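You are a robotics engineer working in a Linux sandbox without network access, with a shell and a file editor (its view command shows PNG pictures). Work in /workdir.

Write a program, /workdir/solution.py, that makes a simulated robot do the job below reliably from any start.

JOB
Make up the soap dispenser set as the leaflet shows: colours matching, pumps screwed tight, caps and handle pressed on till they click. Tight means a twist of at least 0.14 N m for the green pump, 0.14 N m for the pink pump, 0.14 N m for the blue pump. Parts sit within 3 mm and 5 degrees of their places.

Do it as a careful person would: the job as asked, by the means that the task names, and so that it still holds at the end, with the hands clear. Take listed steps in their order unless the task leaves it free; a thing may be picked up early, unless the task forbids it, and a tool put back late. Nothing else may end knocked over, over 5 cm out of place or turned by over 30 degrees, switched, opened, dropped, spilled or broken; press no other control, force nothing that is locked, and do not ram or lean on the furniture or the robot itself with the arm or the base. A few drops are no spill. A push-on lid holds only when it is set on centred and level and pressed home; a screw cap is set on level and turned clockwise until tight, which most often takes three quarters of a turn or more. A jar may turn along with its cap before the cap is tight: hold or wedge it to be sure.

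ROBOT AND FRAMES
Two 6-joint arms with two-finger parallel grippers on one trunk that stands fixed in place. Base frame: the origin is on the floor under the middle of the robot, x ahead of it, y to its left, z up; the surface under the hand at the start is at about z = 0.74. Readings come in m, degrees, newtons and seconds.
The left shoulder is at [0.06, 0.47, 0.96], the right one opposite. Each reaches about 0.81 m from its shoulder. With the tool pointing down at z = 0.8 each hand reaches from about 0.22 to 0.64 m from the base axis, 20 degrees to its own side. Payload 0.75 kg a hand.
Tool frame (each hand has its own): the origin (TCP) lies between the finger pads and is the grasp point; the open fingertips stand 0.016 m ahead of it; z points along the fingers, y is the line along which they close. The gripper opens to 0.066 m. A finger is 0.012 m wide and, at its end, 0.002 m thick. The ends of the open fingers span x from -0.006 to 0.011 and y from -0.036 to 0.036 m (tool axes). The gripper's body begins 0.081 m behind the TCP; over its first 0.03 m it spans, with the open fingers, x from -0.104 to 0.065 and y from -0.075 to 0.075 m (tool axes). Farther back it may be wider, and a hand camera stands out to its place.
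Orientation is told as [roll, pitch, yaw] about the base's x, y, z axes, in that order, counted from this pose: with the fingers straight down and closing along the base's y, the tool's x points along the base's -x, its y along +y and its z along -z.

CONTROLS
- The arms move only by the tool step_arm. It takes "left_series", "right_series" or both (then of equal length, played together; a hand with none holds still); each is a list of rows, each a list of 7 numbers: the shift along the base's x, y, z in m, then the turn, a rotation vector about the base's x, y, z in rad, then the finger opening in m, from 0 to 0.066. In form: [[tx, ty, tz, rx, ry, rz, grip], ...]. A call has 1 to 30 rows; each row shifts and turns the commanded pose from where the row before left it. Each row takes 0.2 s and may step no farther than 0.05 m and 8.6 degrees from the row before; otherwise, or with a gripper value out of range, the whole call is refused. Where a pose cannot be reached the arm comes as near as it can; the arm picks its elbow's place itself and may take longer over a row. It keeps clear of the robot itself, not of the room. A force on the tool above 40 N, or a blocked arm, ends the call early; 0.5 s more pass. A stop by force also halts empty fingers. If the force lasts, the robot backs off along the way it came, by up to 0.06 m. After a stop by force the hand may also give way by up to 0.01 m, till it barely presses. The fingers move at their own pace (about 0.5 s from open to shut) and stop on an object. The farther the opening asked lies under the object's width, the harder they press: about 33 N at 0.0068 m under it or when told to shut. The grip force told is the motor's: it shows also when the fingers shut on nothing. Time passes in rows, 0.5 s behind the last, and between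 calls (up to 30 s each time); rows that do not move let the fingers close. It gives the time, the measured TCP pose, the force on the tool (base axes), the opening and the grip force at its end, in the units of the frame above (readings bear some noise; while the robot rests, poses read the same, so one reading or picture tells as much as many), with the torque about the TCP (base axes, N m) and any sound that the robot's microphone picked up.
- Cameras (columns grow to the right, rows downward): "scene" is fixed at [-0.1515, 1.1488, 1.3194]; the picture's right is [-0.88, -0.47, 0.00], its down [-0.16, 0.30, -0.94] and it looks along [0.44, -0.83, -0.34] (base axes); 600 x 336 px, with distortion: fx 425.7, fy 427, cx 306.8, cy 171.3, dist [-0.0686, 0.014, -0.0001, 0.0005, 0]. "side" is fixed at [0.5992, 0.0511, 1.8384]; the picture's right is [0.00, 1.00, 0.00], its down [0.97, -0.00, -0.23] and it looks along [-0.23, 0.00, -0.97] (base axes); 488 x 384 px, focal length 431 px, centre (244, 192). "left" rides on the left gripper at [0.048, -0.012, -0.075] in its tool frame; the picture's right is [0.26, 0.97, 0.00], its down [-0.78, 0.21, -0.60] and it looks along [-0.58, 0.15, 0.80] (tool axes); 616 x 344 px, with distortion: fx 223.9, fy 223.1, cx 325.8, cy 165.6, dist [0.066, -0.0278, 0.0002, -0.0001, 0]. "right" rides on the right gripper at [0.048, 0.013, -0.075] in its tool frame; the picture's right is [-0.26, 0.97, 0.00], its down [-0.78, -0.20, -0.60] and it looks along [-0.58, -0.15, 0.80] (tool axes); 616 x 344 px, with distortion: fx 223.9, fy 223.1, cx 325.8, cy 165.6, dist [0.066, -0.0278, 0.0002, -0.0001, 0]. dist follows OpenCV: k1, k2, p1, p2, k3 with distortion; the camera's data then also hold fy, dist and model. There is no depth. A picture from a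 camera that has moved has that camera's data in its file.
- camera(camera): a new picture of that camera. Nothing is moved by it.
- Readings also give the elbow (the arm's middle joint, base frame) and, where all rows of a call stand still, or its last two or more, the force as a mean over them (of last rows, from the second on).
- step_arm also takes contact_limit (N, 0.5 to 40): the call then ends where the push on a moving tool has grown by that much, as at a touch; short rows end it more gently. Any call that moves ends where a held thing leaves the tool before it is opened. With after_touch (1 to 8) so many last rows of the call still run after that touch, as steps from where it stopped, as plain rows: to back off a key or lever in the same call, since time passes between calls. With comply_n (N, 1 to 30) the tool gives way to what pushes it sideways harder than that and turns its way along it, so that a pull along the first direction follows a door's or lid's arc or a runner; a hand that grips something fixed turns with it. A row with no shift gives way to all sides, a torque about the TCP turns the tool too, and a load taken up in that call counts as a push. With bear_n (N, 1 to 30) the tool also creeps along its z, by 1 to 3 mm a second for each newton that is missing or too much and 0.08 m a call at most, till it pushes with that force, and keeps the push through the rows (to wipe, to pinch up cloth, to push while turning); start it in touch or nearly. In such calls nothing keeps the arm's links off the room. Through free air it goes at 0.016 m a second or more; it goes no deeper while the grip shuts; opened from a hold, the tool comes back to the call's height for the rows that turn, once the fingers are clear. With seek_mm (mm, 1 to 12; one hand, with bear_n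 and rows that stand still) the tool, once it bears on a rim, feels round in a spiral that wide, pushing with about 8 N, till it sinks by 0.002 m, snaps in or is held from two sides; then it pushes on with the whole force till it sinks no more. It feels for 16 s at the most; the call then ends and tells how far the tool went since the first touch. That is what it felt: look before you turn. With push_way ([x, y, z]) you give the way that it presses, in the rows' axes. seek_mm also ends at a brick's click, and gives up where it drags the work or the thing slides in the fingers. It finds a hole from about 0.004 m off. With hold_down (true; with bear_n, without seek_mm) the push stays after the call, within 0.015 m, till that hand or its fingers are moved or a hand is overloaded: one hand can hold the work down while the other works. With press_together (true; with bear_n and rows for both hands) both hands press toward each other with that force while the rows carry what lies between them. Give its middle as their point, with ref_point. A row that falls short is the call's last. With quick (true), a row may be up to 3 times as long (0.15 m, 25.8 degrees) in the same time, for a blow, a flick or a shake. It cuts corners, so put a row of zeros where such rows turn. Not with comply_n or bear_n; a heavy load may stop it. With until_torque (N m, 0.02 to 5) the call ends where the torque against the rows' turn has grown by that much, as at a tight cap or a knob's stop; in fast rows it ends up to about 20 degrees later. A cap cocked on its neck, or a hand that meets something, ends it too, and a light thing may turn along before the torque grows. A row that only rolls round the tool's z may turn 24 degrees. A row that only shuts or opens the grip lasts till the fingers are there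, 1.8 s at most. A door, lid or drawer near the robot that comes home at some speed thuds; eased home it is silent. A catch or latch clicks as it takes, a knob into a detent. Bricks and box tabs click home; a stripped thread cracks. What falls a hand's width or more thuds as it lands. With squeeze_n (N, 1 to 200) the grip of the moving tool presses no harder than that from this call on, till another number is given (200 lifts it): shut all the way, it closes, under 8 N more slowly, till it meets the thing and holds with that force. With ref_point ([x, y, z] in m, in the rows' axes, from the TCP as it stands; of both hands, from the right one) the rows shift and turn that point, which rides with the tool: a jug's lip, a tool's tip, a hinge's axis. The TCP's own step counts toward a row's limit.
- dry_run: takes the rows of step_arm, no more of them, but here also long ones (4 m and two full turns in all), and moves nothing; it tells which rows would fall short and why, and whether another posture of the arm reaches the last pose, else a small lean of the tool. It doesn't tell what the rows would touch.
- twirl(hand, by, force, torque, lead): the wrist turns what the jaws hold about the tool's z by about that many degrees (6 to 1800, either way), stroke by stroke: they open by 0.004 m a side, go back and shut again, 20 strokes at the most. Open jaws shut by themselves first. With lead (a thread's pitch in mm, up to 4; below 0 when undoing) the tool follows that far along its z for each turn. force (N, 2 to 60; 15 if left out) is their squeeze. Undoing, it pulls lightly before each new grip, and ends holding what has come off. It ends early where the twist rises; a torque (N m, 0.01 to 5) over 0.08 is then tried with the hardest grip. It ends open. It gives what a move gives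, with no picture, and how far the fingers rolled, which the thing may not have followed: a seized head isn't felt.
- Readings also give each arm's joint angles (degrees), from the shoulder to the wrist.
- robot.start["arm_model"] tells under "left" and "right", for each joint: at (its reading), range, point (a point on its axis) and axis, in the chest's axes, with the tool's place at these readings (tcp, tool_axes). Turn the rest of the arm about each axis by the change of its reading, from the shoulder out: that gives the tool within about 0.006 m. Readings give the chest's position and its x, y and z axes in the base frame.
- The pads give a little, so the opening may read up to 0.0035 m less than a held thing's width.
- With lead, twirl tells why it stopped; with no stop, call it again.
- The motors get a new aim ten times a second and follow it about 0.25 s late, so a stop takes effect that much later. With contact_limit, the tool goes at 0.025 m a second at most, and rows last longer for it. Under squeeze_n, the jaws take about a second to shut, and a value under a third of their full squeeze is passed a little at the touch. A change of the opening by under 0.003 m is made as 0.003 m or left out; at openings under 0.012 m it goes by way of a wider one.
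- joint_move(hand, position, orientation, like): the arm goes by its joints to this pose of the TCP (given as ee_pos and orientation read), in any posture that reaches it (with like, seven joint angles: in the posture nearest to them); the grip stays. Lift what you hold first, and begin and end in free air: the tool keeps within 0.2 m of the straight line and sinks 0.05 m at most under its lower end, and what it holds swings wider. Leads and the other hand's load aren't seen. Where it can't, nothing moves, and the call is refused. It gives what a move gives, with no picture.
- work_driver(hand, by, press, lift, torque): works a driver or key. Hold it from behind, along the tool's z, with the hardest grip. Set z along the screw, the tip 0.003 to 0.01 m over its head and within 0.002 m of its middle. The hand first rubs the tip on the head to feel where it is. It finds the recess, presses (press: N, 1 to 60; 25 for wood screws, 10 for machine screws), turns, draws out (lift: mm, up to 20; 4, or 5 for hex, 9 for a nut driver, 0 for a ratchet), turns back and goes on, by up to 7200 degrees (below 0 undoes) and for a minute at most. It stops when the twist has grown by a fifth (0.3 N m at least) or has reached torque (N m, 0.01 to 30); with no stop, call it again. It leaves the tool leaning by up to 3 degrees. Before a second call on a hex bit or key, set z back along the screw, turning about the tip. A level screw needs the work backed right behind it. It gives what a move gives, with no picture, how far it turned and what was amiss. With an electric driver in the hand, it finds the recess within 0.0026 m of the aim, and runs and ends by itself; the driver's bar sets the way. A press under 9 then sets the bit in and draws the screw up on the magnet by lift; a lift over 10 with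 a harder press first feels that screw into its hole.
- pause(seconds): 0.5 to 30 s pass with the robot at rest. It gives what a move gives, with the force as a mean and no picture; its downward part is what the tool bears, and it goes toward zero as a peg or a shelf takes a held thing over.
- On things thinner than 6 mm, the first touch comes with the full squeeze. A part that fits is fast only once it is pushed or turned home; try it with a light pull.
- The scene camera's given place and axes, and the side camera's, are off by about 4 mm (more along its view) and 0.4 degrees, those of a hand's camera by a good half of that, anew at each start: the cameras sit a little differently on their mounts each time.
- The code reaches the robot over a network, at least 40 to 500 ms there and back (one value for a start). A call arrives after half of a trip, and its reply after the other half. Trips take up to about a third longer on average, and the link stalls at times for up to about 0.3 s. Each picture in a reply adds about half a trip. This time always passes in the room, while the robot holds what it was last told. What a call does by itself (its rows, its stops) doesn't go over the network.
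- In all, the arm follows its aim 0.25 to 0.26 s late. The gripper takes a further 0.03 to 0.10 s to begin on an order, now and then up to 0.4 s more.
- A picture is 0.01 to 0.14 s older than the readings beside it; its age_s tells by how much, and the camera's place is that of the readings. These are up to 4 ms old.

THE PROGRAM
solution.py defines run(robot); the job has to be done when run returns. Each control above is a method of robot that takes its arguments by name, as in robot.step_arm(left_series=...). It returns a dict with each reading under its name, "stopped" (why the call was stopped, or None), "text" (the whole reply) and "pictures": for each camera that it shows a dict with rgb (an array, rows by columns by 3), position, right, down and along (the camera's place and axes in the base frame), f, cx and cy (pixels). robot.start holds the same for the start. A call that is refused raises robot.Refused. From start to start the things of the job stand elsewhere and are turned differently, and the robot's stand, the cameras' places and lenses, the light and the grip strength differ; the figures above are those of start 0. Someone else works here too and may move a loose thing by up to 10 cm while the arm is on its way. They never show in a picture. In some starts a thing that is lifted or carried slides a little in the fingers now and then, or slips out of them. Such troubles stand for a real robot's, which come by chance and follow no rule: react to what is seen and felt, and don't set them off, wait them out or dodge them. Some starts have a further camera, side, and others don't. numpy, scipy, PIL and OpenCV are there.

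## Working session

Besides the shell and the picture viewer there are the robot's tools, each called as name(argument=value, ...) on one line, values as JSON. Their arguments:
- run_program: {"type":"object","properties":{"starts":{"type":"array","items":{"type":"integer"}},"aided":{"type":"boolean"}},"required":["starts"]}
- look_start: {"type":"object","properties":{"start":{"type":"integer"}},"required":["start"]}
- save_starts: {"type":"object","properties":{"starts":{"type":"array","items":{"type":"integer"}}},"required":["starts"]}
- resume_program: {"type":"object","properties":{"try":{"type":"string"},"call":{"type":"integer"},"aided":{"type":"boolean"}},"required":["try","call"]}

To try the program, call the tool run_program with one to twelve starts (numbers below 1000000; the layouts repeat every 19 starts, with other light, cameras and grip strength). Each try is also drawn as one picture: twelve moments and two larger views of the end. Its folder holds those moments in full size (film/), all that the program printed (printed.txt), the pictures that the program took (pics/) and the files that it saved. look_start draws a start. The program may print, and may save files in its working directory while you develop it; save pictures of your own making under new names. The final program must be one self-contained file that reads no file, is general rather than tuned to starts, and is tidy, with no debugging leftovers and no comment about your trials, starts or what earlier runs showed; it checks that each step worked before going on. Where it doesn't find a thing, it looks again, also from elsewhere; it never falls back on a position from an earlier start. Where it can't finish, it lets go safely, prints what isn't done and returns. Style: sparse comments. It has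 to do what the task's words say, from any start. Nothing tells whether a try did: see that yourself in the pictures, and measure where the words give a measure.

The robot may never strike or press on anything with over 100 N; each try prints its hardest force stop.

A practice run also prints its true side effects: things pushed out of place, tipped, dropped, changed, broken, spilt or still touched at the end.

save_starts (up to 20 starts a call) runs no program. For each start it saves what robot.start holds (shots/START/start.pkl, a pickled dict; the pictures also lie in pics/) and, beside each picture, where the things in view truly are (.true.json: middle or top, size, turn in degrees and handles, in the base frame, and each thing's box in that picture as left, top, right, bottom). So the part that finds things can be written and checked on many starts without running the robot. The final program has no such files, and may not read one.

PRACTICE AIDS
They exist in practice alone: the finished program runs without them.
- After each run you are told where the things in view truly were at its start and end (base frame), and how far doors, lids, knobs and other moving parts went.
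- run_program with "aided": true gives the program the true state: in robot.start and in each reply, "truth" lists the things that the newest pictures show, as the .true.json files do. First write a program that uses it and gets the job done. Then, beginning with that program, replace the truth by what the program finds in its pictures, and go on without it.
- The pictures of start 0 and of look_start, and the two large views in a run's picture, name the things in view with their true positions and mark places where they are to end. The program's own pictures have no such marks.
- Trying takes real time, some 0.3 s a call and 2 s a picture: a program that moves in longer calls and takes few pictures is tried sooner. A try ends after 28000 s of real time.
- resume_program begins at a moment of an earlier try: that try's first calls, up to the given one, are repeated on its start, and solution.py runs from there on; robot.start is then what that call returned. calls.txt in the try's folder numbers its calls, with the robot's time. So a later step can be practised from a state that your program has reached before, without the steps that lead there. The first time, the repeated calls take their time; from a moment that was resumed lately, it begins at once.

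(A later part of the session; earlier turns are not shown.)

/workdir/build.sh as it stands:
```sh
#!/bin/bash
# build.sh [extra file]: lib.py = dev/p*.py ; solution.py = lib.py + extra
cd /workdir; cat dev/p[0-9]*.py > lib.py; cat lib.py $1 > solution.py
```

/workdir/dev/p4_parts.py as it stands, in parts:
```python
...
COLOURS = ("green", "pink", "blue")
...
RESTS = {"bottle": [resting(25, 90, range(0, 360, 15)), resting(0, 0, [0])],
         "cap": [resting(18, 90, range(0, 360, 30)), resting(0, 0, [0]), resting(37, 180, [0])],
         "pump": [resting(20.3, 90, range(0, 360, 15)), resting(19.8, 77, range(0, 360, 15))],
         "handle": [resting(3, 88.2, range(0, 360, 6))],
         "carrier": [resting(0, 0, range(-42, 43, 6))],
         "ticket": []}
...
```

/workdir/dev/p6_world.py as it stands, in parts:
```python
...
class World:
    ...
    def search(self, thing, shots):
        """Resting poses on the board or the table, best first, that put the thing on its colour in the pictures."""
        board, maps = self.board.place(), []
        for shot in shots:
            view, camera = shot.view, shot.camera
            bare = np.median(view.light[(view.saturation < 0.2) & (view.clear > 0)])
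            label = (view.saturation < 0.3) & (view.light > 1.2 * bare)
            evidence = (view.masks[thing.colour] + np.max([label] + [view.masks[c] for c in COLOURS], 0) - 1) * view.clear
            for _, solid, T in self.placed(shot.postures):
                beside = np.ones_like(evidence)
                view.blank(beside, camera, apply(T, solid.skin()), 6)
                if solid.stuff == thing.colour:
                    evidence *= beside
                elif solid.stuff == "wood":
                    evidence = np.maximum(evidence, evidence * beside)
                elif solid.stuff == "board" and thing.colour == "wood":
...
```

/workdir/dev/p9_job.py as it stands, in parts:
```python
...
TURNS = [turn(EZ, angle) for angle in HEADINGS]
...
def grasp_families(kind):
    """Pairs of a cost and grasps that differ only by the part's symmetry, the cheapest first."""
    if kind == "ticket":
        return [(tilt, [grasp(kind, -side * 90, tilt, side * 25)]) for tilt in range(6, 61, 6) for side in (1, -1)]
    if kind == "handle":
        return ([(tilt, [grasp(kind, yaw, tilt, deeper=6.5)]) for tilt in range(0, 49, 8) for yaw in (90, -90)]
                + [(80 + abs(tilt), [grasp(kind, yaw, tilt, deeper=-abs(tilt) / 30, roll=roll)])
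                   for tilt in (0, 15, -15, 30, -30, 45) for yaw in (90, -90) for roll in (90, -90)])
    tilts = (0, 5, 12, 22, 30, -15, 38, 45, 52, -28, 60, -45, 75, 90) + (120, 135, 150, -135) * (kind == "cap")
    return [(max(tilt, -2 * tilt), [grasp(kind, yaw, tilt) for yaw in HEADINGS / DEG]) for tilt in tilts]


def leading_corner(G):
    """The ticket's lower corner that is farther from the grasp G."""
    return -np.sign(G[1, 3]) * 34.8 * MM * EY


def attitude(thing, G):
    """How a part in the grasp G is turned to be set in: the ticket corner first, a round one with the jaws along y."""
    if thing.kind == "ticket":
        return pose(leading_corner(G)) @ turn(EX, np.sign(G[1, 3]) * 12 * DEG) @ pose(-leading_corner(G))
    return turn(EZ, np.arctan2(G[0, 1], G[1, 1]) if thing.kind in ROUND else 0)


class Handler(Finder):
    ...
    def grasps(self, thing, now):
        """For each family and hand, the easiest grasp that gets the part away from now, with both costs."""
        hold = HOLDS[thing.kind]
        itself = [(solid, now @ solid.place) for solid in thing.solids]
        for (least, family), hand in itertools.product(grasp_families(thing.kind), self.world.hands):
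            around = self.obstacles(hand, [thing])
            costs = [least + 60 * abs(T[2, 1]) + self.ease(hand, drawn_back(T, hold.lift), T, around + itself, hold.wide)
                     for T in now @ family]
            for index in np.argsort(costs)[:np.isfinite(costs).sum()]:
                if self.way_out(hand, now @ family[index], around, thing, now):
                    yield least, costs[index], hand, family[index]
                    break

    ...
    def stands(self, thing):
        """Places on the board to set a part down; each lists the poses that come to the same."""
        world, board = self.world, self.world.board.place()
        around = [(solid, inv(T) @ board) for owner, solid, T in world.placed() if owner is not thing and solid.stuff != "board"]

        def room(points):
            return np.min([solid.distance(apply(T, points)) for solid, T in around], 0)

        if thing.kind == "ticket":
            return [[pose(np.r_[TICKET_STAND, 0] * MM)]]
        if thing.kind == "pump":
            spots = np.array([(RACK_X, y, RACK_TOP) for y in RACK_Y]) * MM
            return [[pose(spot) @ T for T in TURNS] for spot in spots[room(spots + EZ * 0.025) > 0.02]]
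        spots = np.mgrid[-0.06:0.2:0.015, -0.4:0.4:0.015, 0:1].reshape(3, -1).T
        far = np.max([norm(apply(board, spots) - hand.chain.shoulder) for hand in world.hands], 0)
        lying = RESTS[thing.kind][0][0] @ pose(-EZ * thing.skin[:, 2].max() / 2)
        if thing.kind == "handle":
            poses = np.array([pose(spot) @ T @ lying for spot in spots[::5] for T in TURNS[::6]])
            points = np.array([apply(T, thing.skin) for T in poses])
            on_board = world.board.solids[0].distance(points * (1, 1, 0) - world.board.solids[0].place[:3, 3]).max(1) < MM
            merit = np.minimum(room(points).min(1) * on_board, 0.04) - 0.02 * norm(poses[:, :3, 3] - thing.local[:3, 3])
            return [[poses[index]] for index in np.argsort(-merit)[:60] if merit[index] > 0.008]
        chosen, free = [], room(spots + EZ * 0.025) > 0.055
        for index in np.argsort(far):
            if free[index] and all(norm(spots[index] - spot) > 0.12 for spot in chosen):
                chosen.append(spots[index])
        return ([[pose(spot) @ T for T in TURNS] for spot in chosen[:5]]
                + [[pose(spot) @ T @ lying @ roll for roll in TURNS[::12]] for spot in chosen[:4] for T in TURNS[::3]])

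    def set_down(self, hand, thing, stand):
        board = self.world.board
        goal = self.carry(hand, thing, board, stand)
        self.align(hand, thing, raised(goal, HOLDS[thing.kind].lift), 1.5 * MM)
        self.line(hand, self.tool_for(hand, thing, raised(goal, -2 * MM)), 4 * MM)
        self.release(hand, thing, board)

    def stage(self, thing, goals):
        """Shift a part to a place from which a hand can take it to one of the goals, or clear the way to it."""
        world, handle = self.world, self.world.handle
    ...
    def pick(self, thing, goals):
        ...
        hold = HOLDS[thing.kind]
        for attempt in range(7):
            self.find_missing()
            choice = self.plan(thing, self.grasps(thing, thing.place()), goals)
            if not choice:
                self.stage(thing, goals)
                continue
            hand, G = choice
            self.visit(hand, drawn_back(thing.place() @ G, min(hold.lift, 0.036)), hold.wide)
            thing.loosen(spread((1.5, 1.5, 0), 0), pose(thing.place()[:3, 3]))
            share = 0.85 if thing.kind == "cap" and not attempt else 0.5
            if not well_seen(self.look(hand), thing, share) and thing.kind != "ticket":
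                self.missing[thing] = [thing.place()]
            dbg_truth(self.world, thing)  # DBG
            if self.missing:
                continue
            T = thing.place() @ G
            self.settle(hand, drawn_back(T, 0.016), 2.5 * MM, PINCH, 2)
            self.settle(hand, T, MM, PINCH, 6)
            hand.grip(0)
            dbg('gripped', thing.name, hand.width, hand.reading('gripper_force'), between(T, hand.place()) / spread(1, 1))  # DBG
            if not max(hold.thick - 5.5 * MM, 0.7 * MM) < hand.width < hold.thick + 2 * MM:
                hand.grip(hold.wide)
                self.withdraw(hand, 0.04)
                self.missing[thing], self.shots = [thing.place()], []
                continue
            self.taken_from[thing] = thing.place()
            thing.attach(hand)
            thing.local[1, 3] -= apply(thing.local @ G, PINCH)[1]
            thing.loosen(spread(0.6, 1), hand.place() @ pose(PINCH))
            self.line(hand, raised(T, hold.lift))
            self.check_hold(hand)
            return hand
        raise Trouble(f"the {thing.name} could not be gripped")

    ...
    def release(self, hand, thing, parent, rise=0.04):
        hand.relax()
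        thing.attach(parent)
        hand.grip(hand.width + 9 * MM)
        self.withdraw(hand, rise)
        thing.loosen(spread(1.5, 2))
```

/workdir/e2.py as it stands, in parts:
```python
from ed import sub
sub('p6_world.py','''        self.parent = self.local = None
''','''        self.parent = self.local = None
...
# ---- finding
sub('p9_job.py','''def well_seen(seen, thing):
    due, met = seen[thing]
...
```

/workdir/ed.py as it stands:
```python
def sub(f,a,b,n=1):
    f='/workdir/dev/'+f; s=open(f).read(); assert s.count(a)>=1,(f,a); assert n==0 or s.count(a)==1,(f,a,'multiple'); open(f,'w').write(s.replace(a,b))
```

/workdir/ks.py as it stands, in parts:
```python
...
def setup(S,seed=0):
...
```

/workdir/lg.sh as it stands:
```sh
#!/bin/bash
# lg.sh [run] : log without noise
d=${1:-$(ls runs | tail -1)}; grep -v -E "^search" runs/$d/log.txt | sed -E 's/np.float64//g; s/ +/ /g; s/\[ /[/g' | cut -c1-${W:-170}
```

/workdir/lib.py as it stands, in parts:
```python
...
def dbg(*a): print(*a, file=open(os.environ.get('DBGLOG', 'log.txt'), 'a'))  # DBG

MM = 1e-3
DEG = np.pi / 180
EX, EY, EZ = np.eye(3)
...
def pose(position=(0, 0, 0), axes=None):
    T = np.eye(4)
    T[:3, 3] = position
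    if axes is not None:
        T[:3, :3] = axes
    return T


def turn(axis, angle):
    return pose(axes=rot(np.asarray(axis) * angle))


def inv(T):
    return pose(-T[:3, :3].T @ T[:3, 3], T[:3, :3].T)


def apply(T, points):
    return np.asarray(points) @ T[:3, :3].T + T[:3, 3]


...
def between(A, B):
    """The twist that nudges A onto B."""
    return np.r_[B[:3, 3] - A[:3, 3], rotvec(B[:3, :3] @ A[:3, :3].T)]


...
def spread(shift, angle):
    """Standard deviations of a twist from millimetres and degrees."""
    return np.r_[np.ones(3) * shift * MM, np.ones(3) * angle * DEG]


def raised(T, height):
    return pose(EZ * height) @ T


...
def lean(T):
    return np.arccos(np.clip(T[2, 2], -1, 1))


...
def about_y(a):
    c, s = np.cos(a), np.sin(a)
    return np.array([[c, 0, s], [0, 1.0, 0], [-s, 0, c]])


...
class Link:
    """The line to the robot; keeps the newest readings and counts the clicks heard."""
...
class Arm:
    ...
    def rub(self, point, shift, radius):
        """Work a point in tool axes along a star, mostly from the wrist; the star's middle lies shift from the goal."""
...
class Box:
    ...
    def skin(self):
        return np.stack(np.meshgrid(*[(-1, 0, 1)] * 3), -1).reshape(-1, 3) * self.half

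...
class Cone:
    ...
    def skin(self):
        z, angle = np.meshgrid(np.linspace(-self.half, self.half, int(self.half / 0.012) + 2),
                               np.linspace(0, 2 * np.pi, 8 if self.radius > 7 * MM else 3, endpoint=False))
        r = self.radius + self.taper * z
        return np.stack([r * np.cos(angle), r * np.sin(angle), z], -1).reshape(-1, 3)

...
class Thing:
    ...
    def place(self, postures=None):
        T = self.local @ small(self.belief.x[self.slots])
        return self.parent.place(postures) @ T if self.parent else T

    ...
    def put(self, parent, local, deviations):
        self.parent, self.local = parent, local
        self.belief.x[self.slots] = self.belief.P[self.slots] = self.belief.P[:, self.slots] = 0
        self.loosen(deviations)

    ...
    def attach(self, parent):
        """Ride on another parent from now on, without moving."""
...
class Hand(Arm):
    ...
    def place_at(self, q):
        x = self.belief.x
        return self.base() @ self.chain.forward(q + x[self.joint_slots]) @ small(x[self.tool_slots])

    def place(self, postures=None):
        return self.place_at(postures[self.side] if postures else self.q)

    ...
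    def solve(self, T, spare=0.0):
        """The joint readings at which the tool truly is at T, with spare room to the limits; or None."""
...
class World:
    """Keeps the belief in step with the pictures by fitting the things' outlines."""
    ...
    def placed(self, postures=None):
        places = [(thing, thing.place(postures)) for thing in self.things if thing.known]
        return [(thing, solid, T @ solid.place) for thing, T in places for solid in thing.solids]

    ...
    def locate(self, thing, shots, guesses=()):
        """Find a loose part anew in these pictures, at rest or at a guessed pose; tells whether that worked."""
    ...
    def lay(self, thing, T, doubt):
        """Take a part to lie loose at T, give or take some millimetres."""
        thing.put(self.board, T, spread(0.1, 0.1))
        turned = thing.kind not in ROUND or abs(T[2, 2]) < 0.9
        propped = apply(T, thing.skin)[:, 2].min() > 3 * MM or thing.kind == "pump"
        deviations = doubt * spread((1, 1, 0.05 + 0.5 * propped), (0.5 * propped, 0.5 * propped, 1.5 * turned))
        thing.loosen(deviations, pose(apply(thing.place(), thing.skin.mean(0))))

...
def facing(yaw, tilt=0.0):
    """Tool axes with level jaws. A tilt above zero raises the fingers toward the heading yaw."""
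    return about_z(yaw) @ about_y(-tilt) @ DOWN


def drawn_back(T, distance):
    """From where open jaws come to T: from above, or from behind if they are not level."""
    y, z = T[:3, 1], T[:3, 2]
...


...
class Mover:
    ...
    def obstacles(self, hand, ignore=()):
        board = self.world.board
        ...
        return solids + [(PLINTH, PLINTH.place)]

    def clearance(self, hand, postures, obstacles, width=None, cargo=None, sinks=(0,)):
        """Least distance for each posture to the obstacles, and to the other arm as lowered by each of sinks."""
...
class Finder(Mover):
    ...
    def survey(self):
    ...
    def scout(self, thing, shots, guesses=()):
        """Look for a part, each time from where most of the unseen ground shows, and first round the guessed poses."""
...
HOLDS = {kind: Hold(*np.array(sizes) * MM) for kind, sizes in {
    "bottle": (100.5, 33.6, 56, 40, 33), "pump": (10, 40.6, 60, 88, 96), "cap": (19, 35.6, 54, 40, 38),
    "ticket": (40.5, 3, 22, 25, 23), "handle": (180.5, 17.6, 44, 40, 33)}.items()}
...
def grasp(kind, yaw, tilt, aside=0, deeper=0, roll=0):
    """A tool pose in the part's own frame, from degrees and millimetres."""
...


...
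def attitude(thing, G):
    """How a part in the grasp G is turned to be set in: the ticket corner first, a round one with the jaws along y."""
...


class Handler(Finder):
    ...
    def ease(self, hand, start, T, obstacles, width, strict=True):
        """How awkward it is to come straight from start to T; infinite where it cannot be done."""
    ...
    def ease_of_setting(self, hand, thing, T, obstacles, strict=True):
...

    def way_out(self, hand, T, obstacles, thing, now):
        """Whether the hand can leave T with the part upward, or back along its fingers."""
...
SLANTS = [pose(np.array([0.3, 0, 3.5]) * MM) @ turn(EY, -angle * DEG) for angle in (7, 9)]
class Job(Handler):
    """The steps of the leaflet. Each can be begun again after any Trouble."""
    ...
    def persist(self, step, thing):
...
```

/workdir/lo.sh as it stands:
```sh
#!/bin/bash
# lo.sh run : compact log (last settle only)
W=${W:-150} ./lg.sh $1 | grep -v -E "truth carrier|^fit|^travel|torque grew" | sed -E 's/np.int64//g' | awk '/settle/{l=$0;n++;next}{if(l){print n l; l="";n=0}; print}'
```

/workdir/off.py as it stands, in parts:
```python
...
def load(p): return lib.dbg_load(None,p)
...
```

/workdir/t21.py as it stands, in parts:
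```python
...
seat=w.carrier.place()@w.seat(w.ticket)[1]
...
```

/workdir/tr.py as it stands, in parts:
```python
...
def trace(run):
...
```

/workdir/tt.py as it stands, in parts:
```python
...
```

```bash
cd /workdir && grep -E "plan|TROUBLE|gripped" /tmp/ks_6.txt | cut -c1-120 | sed -n '3,9p;24,40p'; cat > t22.py <<'E'
from ks import *
w,job=setup(12)
for t in w.things[4:]: t.put(*w.seat(t),np.zeros(6))
th=w.ticket; now=th.place(); hold=HOLDS['ticket']
for h in w.hands:
    ob=job.obstacles(h,[th]); itself=[(s,now@s.place) for s in th.solids]
    for tilt in range(0,80,6):
        G=grasp('ticket',-h.sign*90,tilt,h.sign*25); T=now@G
        q=h.solve(T,2.5*DEG); q2=h.solve(raised(T,.025),2.5*DEG)
        print(h.side,tilt,None if q is None else (q/DEG).round(),q2 is not None,round(job.ease(h,drawn_back(T,hold.lift),T,ob+itself,hold.wide),0),job.way_out(h,T,ob,th,now),[round(job.ease_of_setting(h,th,w.carrier.place()@w.seat(th)[1]@S@attitude(th,G)@G,ob),0) for S in SLANTS])
E
python3 t22.py; python3 t21.py | tail -14
```

```text
plan handle 223 left tilt 90
plan handle 170 left tilt 90
plan handle 223 left tilt 90
gripped handle 0.0166 0.1 [-0.  0. -0. -0.  0.  0.]
plan pink bottle 58 left tilt 38
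gripped pink bottle 0.032600000000000004 0.1 [ 0.03 -0.01  0.1   0.06  0.08  0.  ]
plan blue bottle 92 left tilt 52
gripped ticket 0.002 0.1 [-0.01 -0.01  0.16 -0.03  0.05  0.01]
TROUBLE 340 no hand can bring the handle to its place
TROUBLE 340 no hand can bring the handle to its place
TROUBLE 340 no hand can bring the handle to its place
TROUBLE 340 no hand can bring the handle to its place
TROUBLE 340 no hand can bring the handle to its place
TROUBLE 340 no hand can bring the handle to its place
TROUBLE 340 no hand can bring the handle to its place
left 0 None False inf False [np.float64(43.0), np.float64(27.0)]
left 6 None False inf False [np.float64(30.0), np.float64(19.0)]
left 12 None False inf False [np.float64(14.0), np.float64(10.0)]
left 18 None False inf False [np.float64(13.0), np.float64(9.0)]
left 24 None False inf False [np.float64(37.0), np.float64(25.0)]
left 30 None False inf False [inf, inf]
left 36 [-32.  66.  35. -36.  58.  73.] True inf False [inf, inf]
left 42 [-31.  64.  42. -45.  54.  81.] True inf False [inf, inf]
left 48 [-30.  63.  46. -54.  51.  90.] True inf False [inf, inf]
left 54 [-28.  64.  50. -64.  50.  98.] True inf False [inf, inf]
left 60 [-27.  64.  52. -73.  51. 107.] True inf False [inf, inf]
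left 66 [-26.  66.  53. -81.  53. 114.] True inf False [inf, inf]
left 72 None True inf False [inf, inf]
left 78 None False inf False [inf, inf]
right 0 None False inf False [np.float64(28.0), np.float64(17.0)]
right 6 None False inf False [np.float64(23.0), np.float64(15.0)]
right 12 None False inf False [np.float64(14.0), np.float64(10.0)]
right 18 None False inf False [np.float64(13.0), np.float64(9.0)]
right 24 None False inf False [np.float64(36.0), np.float64(23.0)]
right 30 None False inf True [inf, inf]
right 36 None True inf True [inf, inf]
right 42 [ 32.  65.  39.  43.  58. -76.] True 19.0 True [inf, inf]
right 48 [ 30.  64.  44.  53.  56. -85.] True 17.0 True [inf, inf]
right 54 [ 29.  64.  48.  62.  55. -94.] True 16.0 True [inf, inf]
right 60 [  28.   65.   50.   71.   55. -102.] True inf True [inf, inf]
right 66 [  27.   66.   51.   80.   57. -110.] True inf True [inf, inf]
right 72 None True inf False [inf, inf]
right 78 None False inf False [inf, inf]
slant 8 phi 12
   -22 42.5 -20:6/-4 -10:8/-5 0:4/0 10:2/-3 20:1/-9 30:-2/-9 40:-2/-25 50:-0/-33 60:-3/-32 70:-7/-26 80:-9/-24
   0 42.5 -20:5/-10 -10:3/-1 0:4/4 10:6/2 20:8/-2 30:6/-13 40:-1/-23 50:-5/-17 60:-7/-21 70:-9/-10 80:-10/-13
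   22 42.5 -20:7/-5 -10:10/7 0:11/9 10:7/7 20:3/0 30:2/-9 40:-2/-7 50:-4/-9 60:-6/-0 70:-7/12 80:-8/4
   31 42.5 -20:9/-2 -10:11/6 0:9/10 10:5/8 20:3/2 30:2/-4 40:1/0 50:-0/-1 60:-2/9 70:-2/21 80:-3/10
   31 39 -20:7/-5 -10:10/3 0:9/7 10:4/5 20:2/-1 30:1/-6 40:-1/-3 50:-2/-2 60:-2/10 70:-2/21 80:-3/10
   33 36 -20:6/-6 -10:9/-0 0:7/5 10:3/2 20:2/-4 30:1/-6 40:-1/-5 50:-1/-1 60:-1/12 70:-1/21 80:-2/10
slant 8 phi 20
   -22 42.5 -20:6/-4 -10:7/-4 0:7/0 10:3/-3 20:1/-9 30:-2/-12 40:-3/-19 50:-4/-31 60:-3/-26 70:-6/-27 80:-8/-27
   0 42.5 -20:7/-6 -10:6/2 0:3/8 10:4/5 20:6/1 30:7/-10 40:4/-20 50:-2/-23 60:-6/-24 70:-8/-17 80:-9/-16
   22 42.5 -20:7/1 -10:9/10 0:11/15 10:11/9 20:7/6 30:3/-3 40:1/-11 50:-1/-6 60:-6/-8 70:-7/4 80:-8/3
   31 42.5 -20:9/4 -10:11/16 0:12/17 10:10/13 20:6/9 30:3/0 40:2/-3 50:-1/-1 60:-3/1 70:-5/12 80:-6/8
   31 39 -20:9/1 -10:11/12 0:12/15 10:9/11 20:4/5 30:2/-3 40:1/-4 50:-2/-3 60:-4/2 70:-5/13 80:-7/7
   33 36 -20:10/-1 -10:10/9 0:10/12 10:7/10 20:3/4 30:2/-4 40:1/-2 50:-2/-3 60:-4/5 70:-4/16 80:-6/8
```

```bash
cd /workdir && python3 - <<'E'
from ed import sub
f='p9_job.py'
sub(f,'''def leading_corner(G):''','''def give(thing):
    """How a part moves as it is gripped: for the sake of reach, the ticket is tipped toward the robot in its stand."""
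    return pose(EX * 2 * MM, about_y(-7 * DEG)) if thing.kind == "ticket" else pose()


def leading_corner(G):''')
sub(f,'''        return pose(leading_corner(G)) @ turn(EX, np.sign(G[1, 3]) * 12 * DEG) @ pose(-leading_corner(G))''','''        angle = np.clip(np.pi - lean(G) - 12 * DEG, 12 * DEG, 24 * DEG)
        return pose(leading_corner(G)) @ turn(EX, np.sign(G[1, 3]) * angle) @ pose(-leading_corner(G))''')
sub(f,'''        itself = [(solid, now @ solid.place) for solid in thing.solids]
''','''        itself, now = [(solid, now @ solid.place) for solid in thing.solids], now @ give(thing)
''')
sub(f,'drawn_back(thing.place() @ G, min','drawn_back(thing.place() @ give(thing) @ G, min')
sub(f,'''            T = thing.place() @ G
''','''            T = thing.place() @ give(thing) @ G
''')
sub(f,'''            thing.attach(hand)
            thing.local[1, 3]''','''            thing.attach(hand)
            thing.local = thing.local @ give(thing)
            thing.local[1, 3]''')
sub(f,'range(6, 61, 6)','range(9, 46, 3)')
E
./build.sh; cat > t23.py <<'E'
from ks import *
w,job=setup(6)
for t in list(w.bottles.values())[:2]:
    job.cur=t; job.persist(job.fit_bottle,t)
for t in w.things[4:]+[w.ticket]: t.put(*w.seat(t),np.zeros(6))
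th=w.handle; print((inv(w.board.place())@th.place()).round(2))
for least,cost,h,G in job.grasps(th,th.place()):
    for R in TURNS[::12]:
        T=w.carrier.place()@w.seat(th)[1]@R@G; q=h.solve(T,2.5*DEG)
        print(least,round(cost),h.side,T[:3,2],None if q is None else ((q/DEG).round(),{t.name:round(c/MM) for t in w.things if t is not th for c in job.clearance(h,[q],[(s,U) for tt,s,U in w.placed() if tt is t],.021,sinks=()) if c<.01}))
E
python3 t23.py; python3 ks.py 12 7 | cut -c1-200
```

```text
[[-0.03 -0.   -1.    0.09]
 [-0.   -1.    0.    0.26]
 [-1.    0.    0.03 -0.  ]
 [ 0.    0.    0.    1.  ]]
12 [ 0.41 -0.02] b:9l5 b:24l12 b:39l22 p:66r22 p:45r12 p:24r0 c:36r22 c:23r12 c:32r5 t:64r33 h:38l24 | calls 347 rows 3110 pics 55 cpu 38 
7 [ 0.41 -0.07] b:24l12 b:67l38 b:63l38 p:45r12 p:24r0 p:18r0 c:22r12 c:8r0 c:8r0 t:49r15 h:53l32 | calls 346 rows 3145 pics 55 cpu 39 
```

```bash
cd /workdir && python3 - <<'E'
from ed import sub
f='p9_job.py'
sub(f,'''        lying = RESTS[thing.kind][0][0] @ pose(-EZ * thing.skin[:, 2].max() / 2)''','''        lying = pose(-EX * thing.skin[:, 2].max() / 2) @ RESTS[thing.kind][0][0]''')
sub(f,'''        self.release(hand, thing, board)

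''','''        self.release(hand, thing, board)
        self.world.lay(thing, inv(board.place()) @ goal, 3)

''')
E
./build.sh; python3 t23.py | sed 's/np.float64//g' | cut -c1-170; (python3 ks.py 6 & python3 ks.py 9; wait) | sed 's/np.float64//g'; grep -E "plan|travel" /tmp/ks_6.txt | sed -n '7,22p' | cut -c1-70
```

```text
[[-0.03 -0.   -1.    0.09]
 [ 0.   -1.    0.    0.26]
 [-1.    0.    0.03  0.  ]
 [ 0.    0.    0.    1.  ]]
80 112 left [ 1.  0. -0.] None
80 112 left [-1.  0. -0.] None
80 117 left [ 1.  0. -0.] None
80 117 left [-1.  0. -0.] None
95 141 left [ 0.97  0.26 -0.  ] None
95 141 left [-0.97 -0.26 -0.  ] None
95 145 left [ 0.97 -0.26 -0.  ] (array([-76.,  58.,  58., 104.,  61., -32.]), {})
95 145 left [-0.97  0.26 -0.  ] None
95 120 left [ 0.97 -0.26 -0.  ] (array([-76.,  58.,  58., 104.,  61., 149.]), {})
95 120 left [-0.97  0.26 -0.  ] None
95 125 left [ 0.97  0.26 -0.  ] None
95 125 left [-0.97 -0.26 -0.  ] None
110 128 left [ 0.87 -0.5  -0.  ] (array([-72.,  49.,  76., 123.,  50., 131.]), {})
110 128 left [-0.87  0.5  -0.  ] None
110 141 right [ 0.87 -0.5  -0.  ] (array([ 70.,  45.,  83., -83.,  97.,  39.]), {})
110 141 right [-0.87  0.5  -0.  ] None
110 133 left [ 0.87  0.5  -0.  ] None
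110 133 left [-0.87 -0.5  -0.  ] None
6 [ 0.41 -0.12] b:34l22 b:58l38x4 b:92l52 p:29r5 p:18r0 p:18r0 c:16r5 c:6r0 c:5r0 t:43r15 h:133l90 | calls 366 rows 3318 pics 60 cpu 33 {('pink bottle', ('board', 'handle', 'l', 'line', 'set_down')): (0.1), ('pink bottle', ('board', 'handle', 'l', 'relax', 'release')): (0.1), ('blue bottle', ('pink bottle', 'l', 'line', 'lower')): (0.9), ('blue bottle', ('pink bottle', 'l', 'relax', 'release')): (0.9)}
9 [ 0.41 -0.02] b:10l5 b:32l22x4 b:40l22 p:66r22 p:44r12 p:23r0 c:37r22 c:64r30 c:4r0 t:62l33 h:123l90 | calls 367 rows 3397 pics 60 cpu 48 {('pink bottle', ('board', 'handle', 'l', 'line', 'set_down')): (0.1), ('pink bottle', ('board', 'handle', 'l', 'relax', 'release')): (0.1)}
plan handle 178 left tilt 90
plan handle 133 left tilt 90
plan handle 178 left tilt 90
travel left 3 39 [508.  150.8 929.5] [-0. -0.  0. -0. -0. -0.]
travel left 3 36 [324.58 139.2  813.66] [ 0.  0.  0.  0. -0.  0.]
travel right 2 22 [519.21  -0.1  872.94] [ 0.  0.  0.  0. -0.  0.]
plan pink bottle 58 left tilt 38
travel right 2 33 [ 300. -500. 1100.] [0. 0. 0. 0. 0. 0.]
travel left 2 20 [621.68  66.07 894.66] [ 0.  0.  0. -0. -0. -0.]
travel left 4 27 [ 406.94 -114.71  909.76] [-0. -0.  0. -0.  0.  0.]
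travel right 2 29 [ 399.42 -215.76  856.03] [ 0.  0. -0. -0.  0. -0.]
plan blue bottle 92 left tilt 52
travel left 3 36 [392.18 304.   892.9 ] [ 0.  0.  0.  0. -0.  0.]
travel right 2 29 [ 300. -500. 1100.] [0. 0. 0. 0. 0. 0.]
travel left 2 39 [ 405.92 -170.93  907.99] [-0.  0.  0. -0. -0.  0.]
travel right 2 32 [ 375.   -267.76  856.03] [ 0.  0.  0.  0.  0. -0.]
```

```bash
cd /workdir && cat > t24.py <<'E'
from ks import *
w,job=setup(0); h=w.hands[0]
for tilt,pt,pos in ((0,(0,0,.11),(.35,.1,.88)),(30,(0.05,0,.1),(.35,-.15,.88)),(0,(0,0,.185),(.35,.08,.96)),(45,(0,0,.02),(.4,-.2,.88))):
    h._q=h.goal=h.solve(pose(pos,facing(-60*DEG,tilt*DEG))); P=[]
    h.follow=lambda path,t: P.extend(path)
    p0=apply(h.place(),pt); h.rub(np.array(pt),np.array([1,-1,-1.5])*MM,4*MM)
    print(np.array([apply(h.place_at(q),pt)-p0 for q in P[1::2]]).T.round(4)/MM, np.ptp(P,axis=0)/DEG)
E
python3 t24.py; cat > t25.py <<'E'
# replay the survey of a recorded run with the present code
import os,sys; os.environ['DBGLOG']='/tmp/dbg.txt'
from lib import *
import lib
os.makedirs('/tmp/rp',exist_ok=True); os.chdir('/tmp/rp')
class R:
    Refused=KeyError
    def __init__(s,run): s.f=open(f'/workdir/runs/{run}/trace.pkl','rb'); s.start=pickle.load(s.f)[3]
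    def nxt(s,name):
        n,nm,a,r=pickle.load(s.f); assert nm==name,(n,nm,name); return r
    def step_arm(s,**k): return s.nxt('step_arm')
    def camera(s,**k): return s.nxt('camera')
for run in sys.argv[1:]:
    os.system('rm -f /tmp/rp/trace.pkl'); t=time.time()
    w=World(Link(R(run))); job=Job(w); S=[]; sh=w.shoot
    w.shoot=lambda h: (S.append(sh(h)),S[-1])[1]
    job.survey(); print(run,round(time.time()-t),[(t.name,round(lean(t.place())/DEG)) for t in w.things if lean(t.place())>.05])
    for th in (w.carrier,w.handle,w.ticket,w.pumps['pink']):
        T=th.place(); t=time.time(); ok=w.locate(th,S,[T] if th is not w.carrier else [])
        print('  ',th.name,ok,ok and between(T,th.place())/spread(1,1),round(time.time()-t))
E
python3 t25.py 025_start8 025_start3; grep search /tmp/dbg.txt | tail -4 | cut -c1-200
```

```text
[[ 8.6 -5.6  5.7 -1.   0.   4.7 -5.   8.3 -6.6  1. ]
 [ 0.   0.8 -5.3  5.1 -8.   5.9 -6.6  2.6 -1.9 -1. ]
 [-1.  -2.2 -0.6 -2.2 -0.8 -1.9 -1.4 -1.3 -2.  -1.5]] [1.11 0.22 0.24 1.44 1.94 0.01]
[[11.9 -8.1  7.  -1.  -1.4  7.3 -8.4 12.  -9.9  1. ]
 [ 1.5 -0.6 -4.1  4.4 -7.8  6.3 -7.5  4.  -3.4 -1. ]
 [-0.6 -3.   0.4 -3.4  0.4 -2.8 -0.8 -1.4 -2.4 -1.5]] [1.45 0.35 0.52 1.12 2.23 0.39]
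[[ 9.7 -6.6  6.4 -1.4 -0.1  5.3 -6.   9.5 -7.7  1. ]
 [ 0.2  1.1 -5.9  6.  -9.   6.8 -7.4  3.1 -2.1 -1. ]
 [-1.  -2.1 -0.6 -2.2 -0.8 -1.9 -1.3 -1.3 -1.9 -1.5]] [1.02 0.21 0.21 1.51 1.86 0.01]
025_start8 15 [('green bottle', 90)]
   carrier False False 0
   handle True [-0.04  0.07  0.01  0.    0.   -0.05] 1
   ticket True [-2.66 -0.8  -0.08 -0.   -0.01 -0.12] 1
   pink pump True [ 0.38  0.19 -0.14  0.61 -1.13 -0.  ] 5
025_start3 14 []
   carrier False False 0
   handle True [-0.01  0.12 -0.1  -0.01  0.   -0.01] 1
   ticket True [-1.79 -0.52 -0.06 -0.   -0.01 -2.64] 1
   pink pump True [ 0.45 -0.24 -0.6  -0.69 -1.09 -0.  ] 5
search carrier []
search handle []
search ticket []
search pink pump [(0.67, 144.0, -324.0, 20.0, 90), (0.67, 144.0, -320.0, 20.0, 90), (0.67, 121.0, -301.0, 20.0, 90)]Traceback (most recent call last):
  File "/workdir/t24.py", line 6, in <module>
    p0=apply(h.place(),pt); h.rub(np.array(pt),np.array([1,-1,-1.5])*MM,4*MM)
                            ~~~~~^^^^^^^^^^^^^^^^^^^^^^^^^^^^^^^^^^^^^^^^^^^^
  File "/workdir/lib.py", line 274, in rub
    J = adjoint(pose(-self.chain.forward(self.goal)[:3, :3] @ point)) @ self.chain.jacobian(self.goal)
                      ~~~~~~~~~~~~~~~~~~^^^^^^^^^^^
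  File "/workdir/lib.py", line 150, in forward
    return self.frames(q)[0]
           ~~~~~~~~~~~^^^
  File "/workdir/lib.py", line 140, in frames
    A = about_z(q[0])
                ~^^^
TypeError: 'NoneType' object is not subscriptable
```

```bash
cd /workdir && python3 - <<'E'
from ed import sub
sub('p6_world.py','''            evidence = (view.masks[thing.colour] + np.max([label] + [view.masks[c] for c in COLOURS], 0) - 1) * view.clear''','''            any_part = np.max([label] + [view.masks[colour] for colour in (thing.colour, *COLOURS)], 0)
            evidence = (view.masks[thing.colour] + any_part - 1) * view.clear''')
E
./build.sh; python3 t25.py 025_start8 025_start12 | grep carrier; grep "search carr" /tmp/dbg.txt | tail -2 | cut -c1-200; (python3 ks.py 0 & python3 ks.py 17; wait) | sed 's/np.float64//g' | cut -c1-150
```

```text
   carrier True [ 0.01  0.03 -0.03 -0.01  0.01 -0.  ] 4
   carrier True [-0.01 -0.02  0.04 -0.01  0.01  0.01] 5
search carrier [(0.89, 2.0, -2.0, 0.0, 0), (0.88, 8.0, 2.0, 0.0, 0), (0.83, -3.0, -1.0, 0.0, 0)]
search carrier [(0.89, 8.0, -3.0, 0.0, 0), (0.88, -3.0, -2.0, 0.0, 0), (0.88, -3.0, -1.0, 0.0, 0)]
0 [0.36 0.08] b:4l0 b:4l0 b:6l0 p:96r45 p:67r22 p:44r12 c:59r38 c:37r22 c:44r5 t:38l9 h:6l0 | calls 348 rows 3031 pics 55 cpu 35 {('green pump', ('gre
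17 [0.41 0.08] b:4l0 b:4l0 b:13l5 p:99r52 p:79r30 p:62r22 c:68r38 c:61r30 c:32r22 t:41l15 h:10l0 | calls 348 rows 3055 pics 55 cpu 37 {('green pump', 
```

run_program(starts=[25,28,36,26], aided=true)

```text
start 25: the program ran to its end; ended at 1632 s after 584 calls; force stops 0; side effects: pump bottle2 on the floor; picture: runs/026_start25/film.png
truly, at the start (base frame, m): green bottle middle [0.477, 0.054, 0.802], turned -68.0 degrees; pink bottle middle [0.627, 0.063, 0.802], turned 104.0 degrees; blue bottle middle [0.384, 0.304, 0.802], turned -34.0 degrees; price ticket middle [0.56, -0.1, 0.77], turned -90.0 degrees; green pump middle [0.52, -0.32, 0.823], turned -90.0 degrees; green cap middle [0.511, -0.094, 0.767], turned -153.0 degrees; pink pump middle [0.52, -0.395, 0.823], turned -90.0 degrees; pink cap middle [0.617, -0.468, 0.767], turned 77.0 degrees; blue pump middle [0.52, -0.47, 0.823], turned -90.0 degrees; blue cap middle [0.556, -0.229, 0.767], turned -3.0 degrees; carrying handle middle [0.555, 0.15, 0.843], turned -90.0 degrees; bottle carrier middle [0.404, -0.12, 0.766], turned -90.0 degrees; pump board middle [0.485, -0.12, 0.788], turned -90.0 degrees
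truly, at the end (base frame, m): green bottle middle [0.41, -0.062, 0.808], turned -82.0 degrees; pink bottle middle [0.409, -0.12, 0.808], turned 73.0 degrees; blue bottle middle [1.1, 0.048, 0.025], turned 4.0 degrees; price ticket middle [0.56, -0.1, 0.77], turned -90.0 degrees; green pump middle [0.52, -0.32, 0.823], turned -90.0 degrees; green cap middle [0.511, -0.094, 0.767], turned -153.0 degrees; pink pump middle [0.52, -0.395, 0.823], turned -90.0 degrees; pink cap middle [0.617, -0.468, 0.767], turned 77.0 degrees; blue pump middle [0.52, -0.47, 0.823], turned -90.0 degrees; blue cap middle [0.556, -0.229, 0.767], turned -3.0 degrees; carrying handle middle [0.412, 0.14, 0.755], turned 90.0 degrees
Stopped: the blue bottle was not found. Not done: blue bottle, green pump, pink pump, blue pump, green cap, pink cap, blue cap, ticket, handle.

start 28: the program ran to its end; ended at 994 s after 263 calls; force stops 0; side effects: pump bottle2 on the floor; picture: runs/026_start28/film.png
truly, at the start (base frame, m): green bottle middle [0.368, 0.17, 0.802], turned -56.0 degrees; pink bottle middle [0.636, 0.217, 0.802], turned 55.0 degrees; blue bottle middle [0.395, 0.383, 0.802], turned -144.0 degrees; price ticket middle [0.56, 0.0, 0.77], turned -90.0 degrees; green pump middle [0.52, -0.22, 0.823], turned -90.0 degrees; green cap middle [0.405, -0.314, 0.767], turned 41.0 degrees; pink pump middle [0.52, -0.295, 0.823], turned -90.0 degrees; pink cap middle [0.476, -0.045, 0.767], turned 87.0 degrees; blue pump middle [0.52, -0.37, 0.823], turned -90.0 degrees; blue cap middle [0.443, -0.381, 0.767], turned -135.0 degrees; carrying handle middle [0.555, 0.25, 0.843], turned -90.0 degrees; bottle carrier middle [0.404, -0.02, 0.766], turned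 -90.0 degrees; pump board middle [0.485, -0.02, 0.788], turned -90.0 degrees
truly, at the end (base frame, m): green bottle middle [0.411, 0.038, 0.808], turned -56.0 degrees; pink bottle middle [0.41, -0.02, 0.808], turned 10.0 degrees; blue bottle middle [-0.014, 0.618, 0.025], turned 95.0 degrees; price ticket middle [0.56, 0.0, 0.77], turned -90.0 degrees; green pump middle [0.52, -0.22, 0.823], turned -90.0 degrees; green cap middle [0.405, -0.314, 0.767], turned 41.0 degrees; pink pump middle [0.52, -0.295, 0.823], turned -90.0 degrees; pink cap middle [0.476, -0.045, 0.767], turned 87.0 degrees; blue pump middle [0.52, -0.37, 0.823], turned -90.0 degrees; blue cap middle [0.443, -0.381, 0.767], turned -135.0 degrees; carrying handle middle [0.411, 0.237, 0.755], turned -180.0 degrees
Stopped: the blue bottle was not found. Not done: blue bottle, green pump, pink pump, blue pump, green cap, pink cap, blue cap, ticket, handle.

start 36: the program ran to its end; ended at 1227 s after 522 calls; force stops 0; side effects: none; picture: runs/026_start36/film.png
truly, at the start (base frame, m): green bottle middle [0.486, 0.362, 0.802], turned -86.0 degrees; pink bottle middle [0.494, 0.264, 0.802], turned -97.0 degrees; blue bottle middle [0.41, 0.249, 0.802], turned -6.0 degrees; price ticket middle [0.56, 0.1, 0.77], turned -90.0 degrees; green pump middle [0.52, -0.12, 0.823], turned -90.0 degrees; green cap middle [0.346, -0.326, 0.767], turned 176.0 degrees; pink pump middle [0.52, -0.195, 0.823], turned -90.0 degrees; pink cap middle [0.635, -0.166, 0.767], turned -29.0 degrees; blue pump middle [0.52, -0.27, 0.823], turned -90.0 degrees; blue cap middle [0.442, -0.18, 0.767], turned -114.0 degrees; carrying handle middle [0.555, 0.35, 0.843], turned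 -90.0 degrees; bottle carrier middle [0.404, 0.08, 0.766], turned -90.0 degrees; pump board middle [0.485, 0.08, 0.788], turned -90.0 degrees
truly, at the end (base frame, m): green bottle middle [0.408, 0.138, 0.808], turned -85.0 degrees; pink bottle middle [0.407, 0.08, 0.808], turned -89.0 degrees; blue bottle middle [0.408, 0.022, 0.808], turned -87.0 degrees; price ticket middle [0.37, 0.08, 0.776], turned -90.0 degrees; green pump middle [0.408, 0.138, 0.834], turned -90.0 degrees; green cap middle [0.408, 0.138, 0.884], turned -53.0 degrees; pink pump middle [0.407, 0.08, 0.834], turned -86.0 degrees; pink cap middle [0.407, 0.08, 0.884], turned -35.0 degrees; blue pump middle [0.408, 0.022, 0.834], turned 175.0 degrees; blue cap middle [0.408, 0.022, 0.884], turned -95.0 degrees; carrying handle middle [0.408, 0.08, 0.85], turned -90.0 degrees
The set is made up.

start 26: the program ran to its end; ended at 205 s after 74 calls; force stops 0; side effects: none; picture: runs/026_start26/film.png
truly, at the start (base frame, m): green bottle middle [0.484, 0.196, 0.802], turned 53.0 degrees; pink bottle middle [0.636, 0.252, 0.802], turned -129.0 degrees; blue bottle middle [0.451, 0.375, 0.802], turned -35.0 degrees; price ticket middle [0.56, -0.05, 0.77], turned -90.0 degrees; green pump middle [0.52, -0.27, 0.823], turned -90.0 degrees; green cap middle [0.4, -0.472, 0.767], turned 134.0 degrees; pink pump middle [0.52, -0.345, 0.823], turned -90.0 degrees; pink cap middle [0.583, -0.368, 0.767], turned 56.0 degrees; blue pump middle [0.52, -0.42, 0.823], turned -90.0 degrees; blue cap middle [0.55, -0.185, 0.767], turned 171.0 degrees; carrying handle middle [0.555, 0.2, 0.843], turned -90.0 degrees; bottle carrier middle [0.404, -0.07, 0.766], turned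 -90.0 degrees; pump board middle [0.485, -0.07, 0.788], turned -90.0 degrees
truly, at the end (base frame, m): green bottle middle [0.41, -0.012, 0.808], turned 21.0 degrees; pink bottle middle [0.594, 0.117, 0.774], turned -163.0 degrees; blue bottle middle [0.451, 0.375, 0.802], turned -35.0 degrees; price ticket middle [0.56, -0.05, 0.77], turned -90.0 degrees; green pump middle [0.52, -0.27, 0.823], turned -90.0 degrees; green cap middle [0.4, -0.472, 0.767], turned 134.0 degrees; pink pump middle [0.52, -0.345, 0.823], turned -90.0 degrees; pink cap middle [0.583, -0.368, 0.767], turned 56.0 degrees; blue pump middle [0.52, -0.42, 0.823], turned -90.0 degrees; blue cap middle [0.55, -0.185, 0.767], turned 171.0 degrees; carrying handle middle [0.412, 0.189, 0.755], turned 90.0 degrees
Stopped: no hand can bring the pink bottle to its place. Not done: pink bottle, blue bottle, green pump, pink pump, blue pump, green cap, pink cap, blue cap, ticket, handle.
```

```bash
cd /workdir; W=130 ./lo.sh 026_start28 | sed -n '1,75p'
```

```text
CHECKPOINT green bottle 14 time 40.3 13:24:45
plan green bottle 10 left tilt 5
 truth green bottle true [-42. 190. 53.] tilt 0 yaw -56.0 est-true [0.1 0.3 0.2] lean 0.1
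6 settle [0.6 0.1 0.1 -0.2 -0.1 0.1]
gripped green bottle 0.0317 33.1 [-0.57 -0.02 -0.52 0.03 0.31 -0.08]
 truth green bottle true [-0. 56. 105.] tilt 1 yaw -56.0 est-true [0.2 0.3 -0.1] lean 0.6
9 settle [2. -2.1 0.6 0.7 0.1 0.3]
enter green bottle [0.66 -0.72 -5.27] [-4.6 5.6 -0.9]
lower green bottle [1.44 -0.05 2.53] [-1.1 1.2 6.8]
confirm green bottle ((130), (108)) 1.1
 truth green bottle true [1. 58. 59.] tilt 0 yaw -56.0 est-true [-0.3 0.1 1.1] lean 0.2
CHECKPOINT pink bottle 40 time 113.7 13:25:46
plan handle 179 left tilt 90
plan handle 124 left tilt 90
plan handle 179 left tilt 90
 truth handle true [145. 270. 94.] tilt 0 yaw -90.0 est-true [-0.7 -0.7 0.5] lean 0.0
5 settle [-0.8 -0.3 -0.1 -0.2 0.1 -0.2]
gripped handle 0.0168 30.2 [0.83 -0.13 -1.2 0.23 0.04 0.13]
 truth handle true [-1. 259. 48.] tilt 89 yaw 180.0 est-true [-0.7 1.1 0.9] lean 89.3
2 settle [-0.3 0.8 -1. -0.7 -0.1 -0.1]
plan pink bottle 34 left tilt 22
 truth pink bottle true [226. 237. 53.] tilt 0 yaw 55.0 est-true [-0.7 0.8 0.5] lean 0.1
6 settle [0.5 -0.6 0.5 -0.4 -0.1 -0.1]
gripped pink bottle 0.0317 33.0 [-0.48 0.15 -0.77 0.27 0.11 0.11]
 truth pink bottle true [-2. 2. 96.] tilt 0 yaw 10.0 est-true [-0.2 0.9 0.6] lean 0.9
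4 settle [0.2 -0.2 1. 0. -0.2 -0.2]
enter pink bottle [-0.37 2.14 -7.07] [-0.1 0.1 0.9]
lower pink bottle [1.23 0.79 2.18] [0.5 -1.6 5.2]
confirm pink bottle ((117), (99)) -0.1
 truth pink bottle true [-0. 0. 59.] tilt 0 yaw 10.0 est-true [0.1 0.4 -0.1] lean 0.5
CHECKPOINT blue bottle 84 time 223.7 13:27:24
plan blue bottle 40 left tilt 30
 truth blue bottle true [-15. 403. 53.] tilt 0 yaw -144.0 est-true [-0.4 0.3 0.1] lean 0.0
6 settle [-0.7 0. 0.6 0.2 -0.2 -0.3]
gripped blue bottle 0.0 25.6 [1.07 0.63 -0.71 -0.13 -0.02 0.22]
 ! 93 ['heard: thud, thud']
 ! 94 ['heard: thud']
TROUBLE 116 the blue bottle was not found
TROUBLE 139 the blue bottle was not found
TROUBLE 165 the blue bottle was not found
TROUBLE 188 the blue bottle was not found
TROUBLE 210 the blue bottle was not found
TROUBLE 234 the blue bottle was not found
TROUBLE 261 the blue bottle was not found
```

```bash
cd /workdir && python3 tt.py 026_start28 84 96 "blue bottle"; W=130 ./lo.sh 026_start25 | sed -n '13,75p' | grep -v "not found" | head -50
```

```text
84 cam ([395, 383, 802], 0, -144) 
85 l [0.3896, 0.3891, 0.8907] [2.5, -0.5, -0.7] 0.0559 ([395, 383, 802], 0, -144) 
86 cam ([395, 383, 802], 0, -144) 
87 l [0.3899, 0.3873, 0.8767] [0.9, -0.4, 1.6] 0.0559 ([395, 383, 802], 0, -144) 
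88 l [0.3893, 0.3881, 0.8735] [1.0, 1.2, 2.6] 0.0559 ([395, 383, 802], 0, -144) 
89 l [0.3908, 0.387, 0.8613] [0.8, -0.8, 3.0] 0.0559 ([395, 383, 802], 0, -144) 
90 l [0.391, 0.3881, 0.8573] [1.5, -1.1, 2.5] 0.0559 ([395, 383, 802], 0, -144) 
91 l [0.3913, 0.3888, 0.8572] [0.4, -0.4, 1.8] 0.0 ([412, 382, 806], 18, -131) 
92 l [0.3903, 0.3891, 0.8565] [-0.7, 0.2, 1.8] 0.0564 ([388, 526, 765], 90, -49) 
93 l [0.391, 0.3886, 0.8965] [-0.4, 0.6, -4.2] 0.0564 ([120, 637, 51], 134, 5) thud, thud
94 l [0.3194, 0.515, 1.0704] [-0.8, -0.7, -2.8] 0.066 ([-14, 618, 25], 90, 95) thud
95 cam ([-14, 618, 25], 90, 95) 
96 l [0.4551, 0.5946, 1.0086] [-6.1, -3.6, -2.0] 0.066 ([-14, 618, 25], 90, 95) 
plan handle 180 left tilt 90
plan handle 135 left tilt 90
plan handle 180 left tilt 90
 truth handle true [145. 270. 94.] tilt 0 yaw -90.0 est-true [0.1 -0.8 0.5] lean 0.0
4 settle [0.1 0. 0. 0.2 0.2 -0. ]
gripped handle 0.0167 32.6 [0.17 -0.24 -0.46 -0.09 -0.11 -0.12]
 truth handle true [-0. 258. 49.] tilt 88 yaw 90.0 est-true [-0.9 -0.7 -2.7] lean 86.3
2 settle [-0.8 0.8 0.2 -0.6 -0.9 -0. ]
plan pink bottle 65 left tilt 45
 truth pink bottle true [217. 183. 53.] tilt 0 yaw 104.0 est-true [-1. 0.5 0.6] lean 0.1
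8 settle [-0.7 -0.2 1.5 -0.4 -0.2 -0. ]
gripped pink bottle 0.0442 33.2 [0.9 -0.56 0.31 0.59 0.29 -0.21]
 truth pink bottle true [217. 183. 53.] tilt 0 yaw 104.0 est-true [1.3 2. -0. ] lean 0.0
plan pink bottle 64 left tilt 45
 truth pink bottle true [217. 183. 53.] tilt 0 yaw 104.0 est-true [-0.8 1.3 0.1] lean 0.0
5 settle [0.8 0.1 1.5 0.3 -0.6 -0.3]
gripped pink bottle 0.0445 32.7 [-0.62 -0.23 -1.61 -0.22 0.56 0.22]
 truth pink bottle true [217. 183. 53.] tilt 0 yaw 104.0 est-true [-0. -0.9 -0. ] lean 0.0
plan pink bottle 64 left tilt 45
 truth pink bottle true [217. 183. 53.] tilt 0 yaw 104.0 est-true [-0.6 1. 0.1] lean 0.0
6 settle [0.1 -0.1 0.6 -0.1 -0.2 0.1]
gripped pink bottle 0.0442 33.5 [-0.41 -0.37 -0.53 0.22 0.18 -0.14]
 truth pink bottle true [217. 183. 53.] tilt 0 yaw 104.0 est-true [-0.5 -0.6 -0. ] lean 0.0
plan pink bottle 63 left tilt 45
 truth pink bottle true [217. 183. 53.] tilt 0 yaw 104.0 est-true [-0.6 0.5 0.1] lean 0.0
8 settle [-0.1 -0.4 1.6 -0.3 0.3 -0.1]
gripped pink bottle 0.0445 32.9 [1.05 1.47 -1.55 0.23 -0.31 0.16]
 truth pink bottle true [217. 183. 53.] tilt 0 yaw 104.0 est-true [0. -0.7 0. ] lean 0.0
plan pink bottle 63 left tilt 45
 truth pink bottle true [217. 183. 53.] tilt 0 yaw 104.0 est-true [-0.3 1. 0.1] lean 0.0
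9 settle [0.2 0.7 -0.3 -0.4 -0.3 -0. ]
gripped pink bottle 0.0442 33.2 [-0.35 -1.25 0.4 0.27 0.26 -0.13]
 truth pink bottle true [217. 183. 53.] tilt 0 yaw 104.0 est-true [1.7 2.2 -0. ] lean 0.0
plan pink bottle 63 left tilt 45
 truth pink bottle true [217. 183. 53.] tilt 0 yaw 104.0 est-true [-0.5 0.8 0. ] lean 0.0
8 settle [0.6 0.4 2.1 -0.2 -0.2 -0. ]
gripped pink bottle 0.0445 33.1 [-0.4 -0.4 -1.72 0.35 0.21 -0.03]
TROUBLE 129 the pink bottle could not be gripped
 truth pink bottle true [218. 183. 53.] tilt 0 yaw 103.0 est-true [0.2 1.4 0. ] lean 0.0
plan pink bottle 64 left tilt 45
 truth pink bottle true [218. 183. 53.] tilt 0 yaw 103.0 est-true [-1.2 1.7 0.1] lean 0.0
6 settle [0.6 -0.3 -0.2 -0. -0.1 -0.1]
gripped pink bottle 0.0442 32.8 [-0.81 -0.76 0.31 0.12 -0.23 -0.25]
 truth pink bottle true [218. 183. 53.] tilt 0 yaw 104.0 est-true [0.8 0.5 0. ] lean 0.0
plan pink bottle 64 left tilt 45
 truth pink bottle true [218. 183. 53.] tilt 0 yaw 104.0 est-true [-1.1 0.7 0.1] lean 0.0
6 settle [-0.8 -0.3 -0. 0.3 -0. 0.1]
gripped pink bottle 0.0442 32.8 [1.17 0.87 -0.62 -0.15 -0.16 -0.41]
 truth pink bottle true [218. 184. 53.] tilt 0 yaw 103.0 est-true [1. 0.5 0. ] lean 0.0
plan pink bottle 64 left tilt 45
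```

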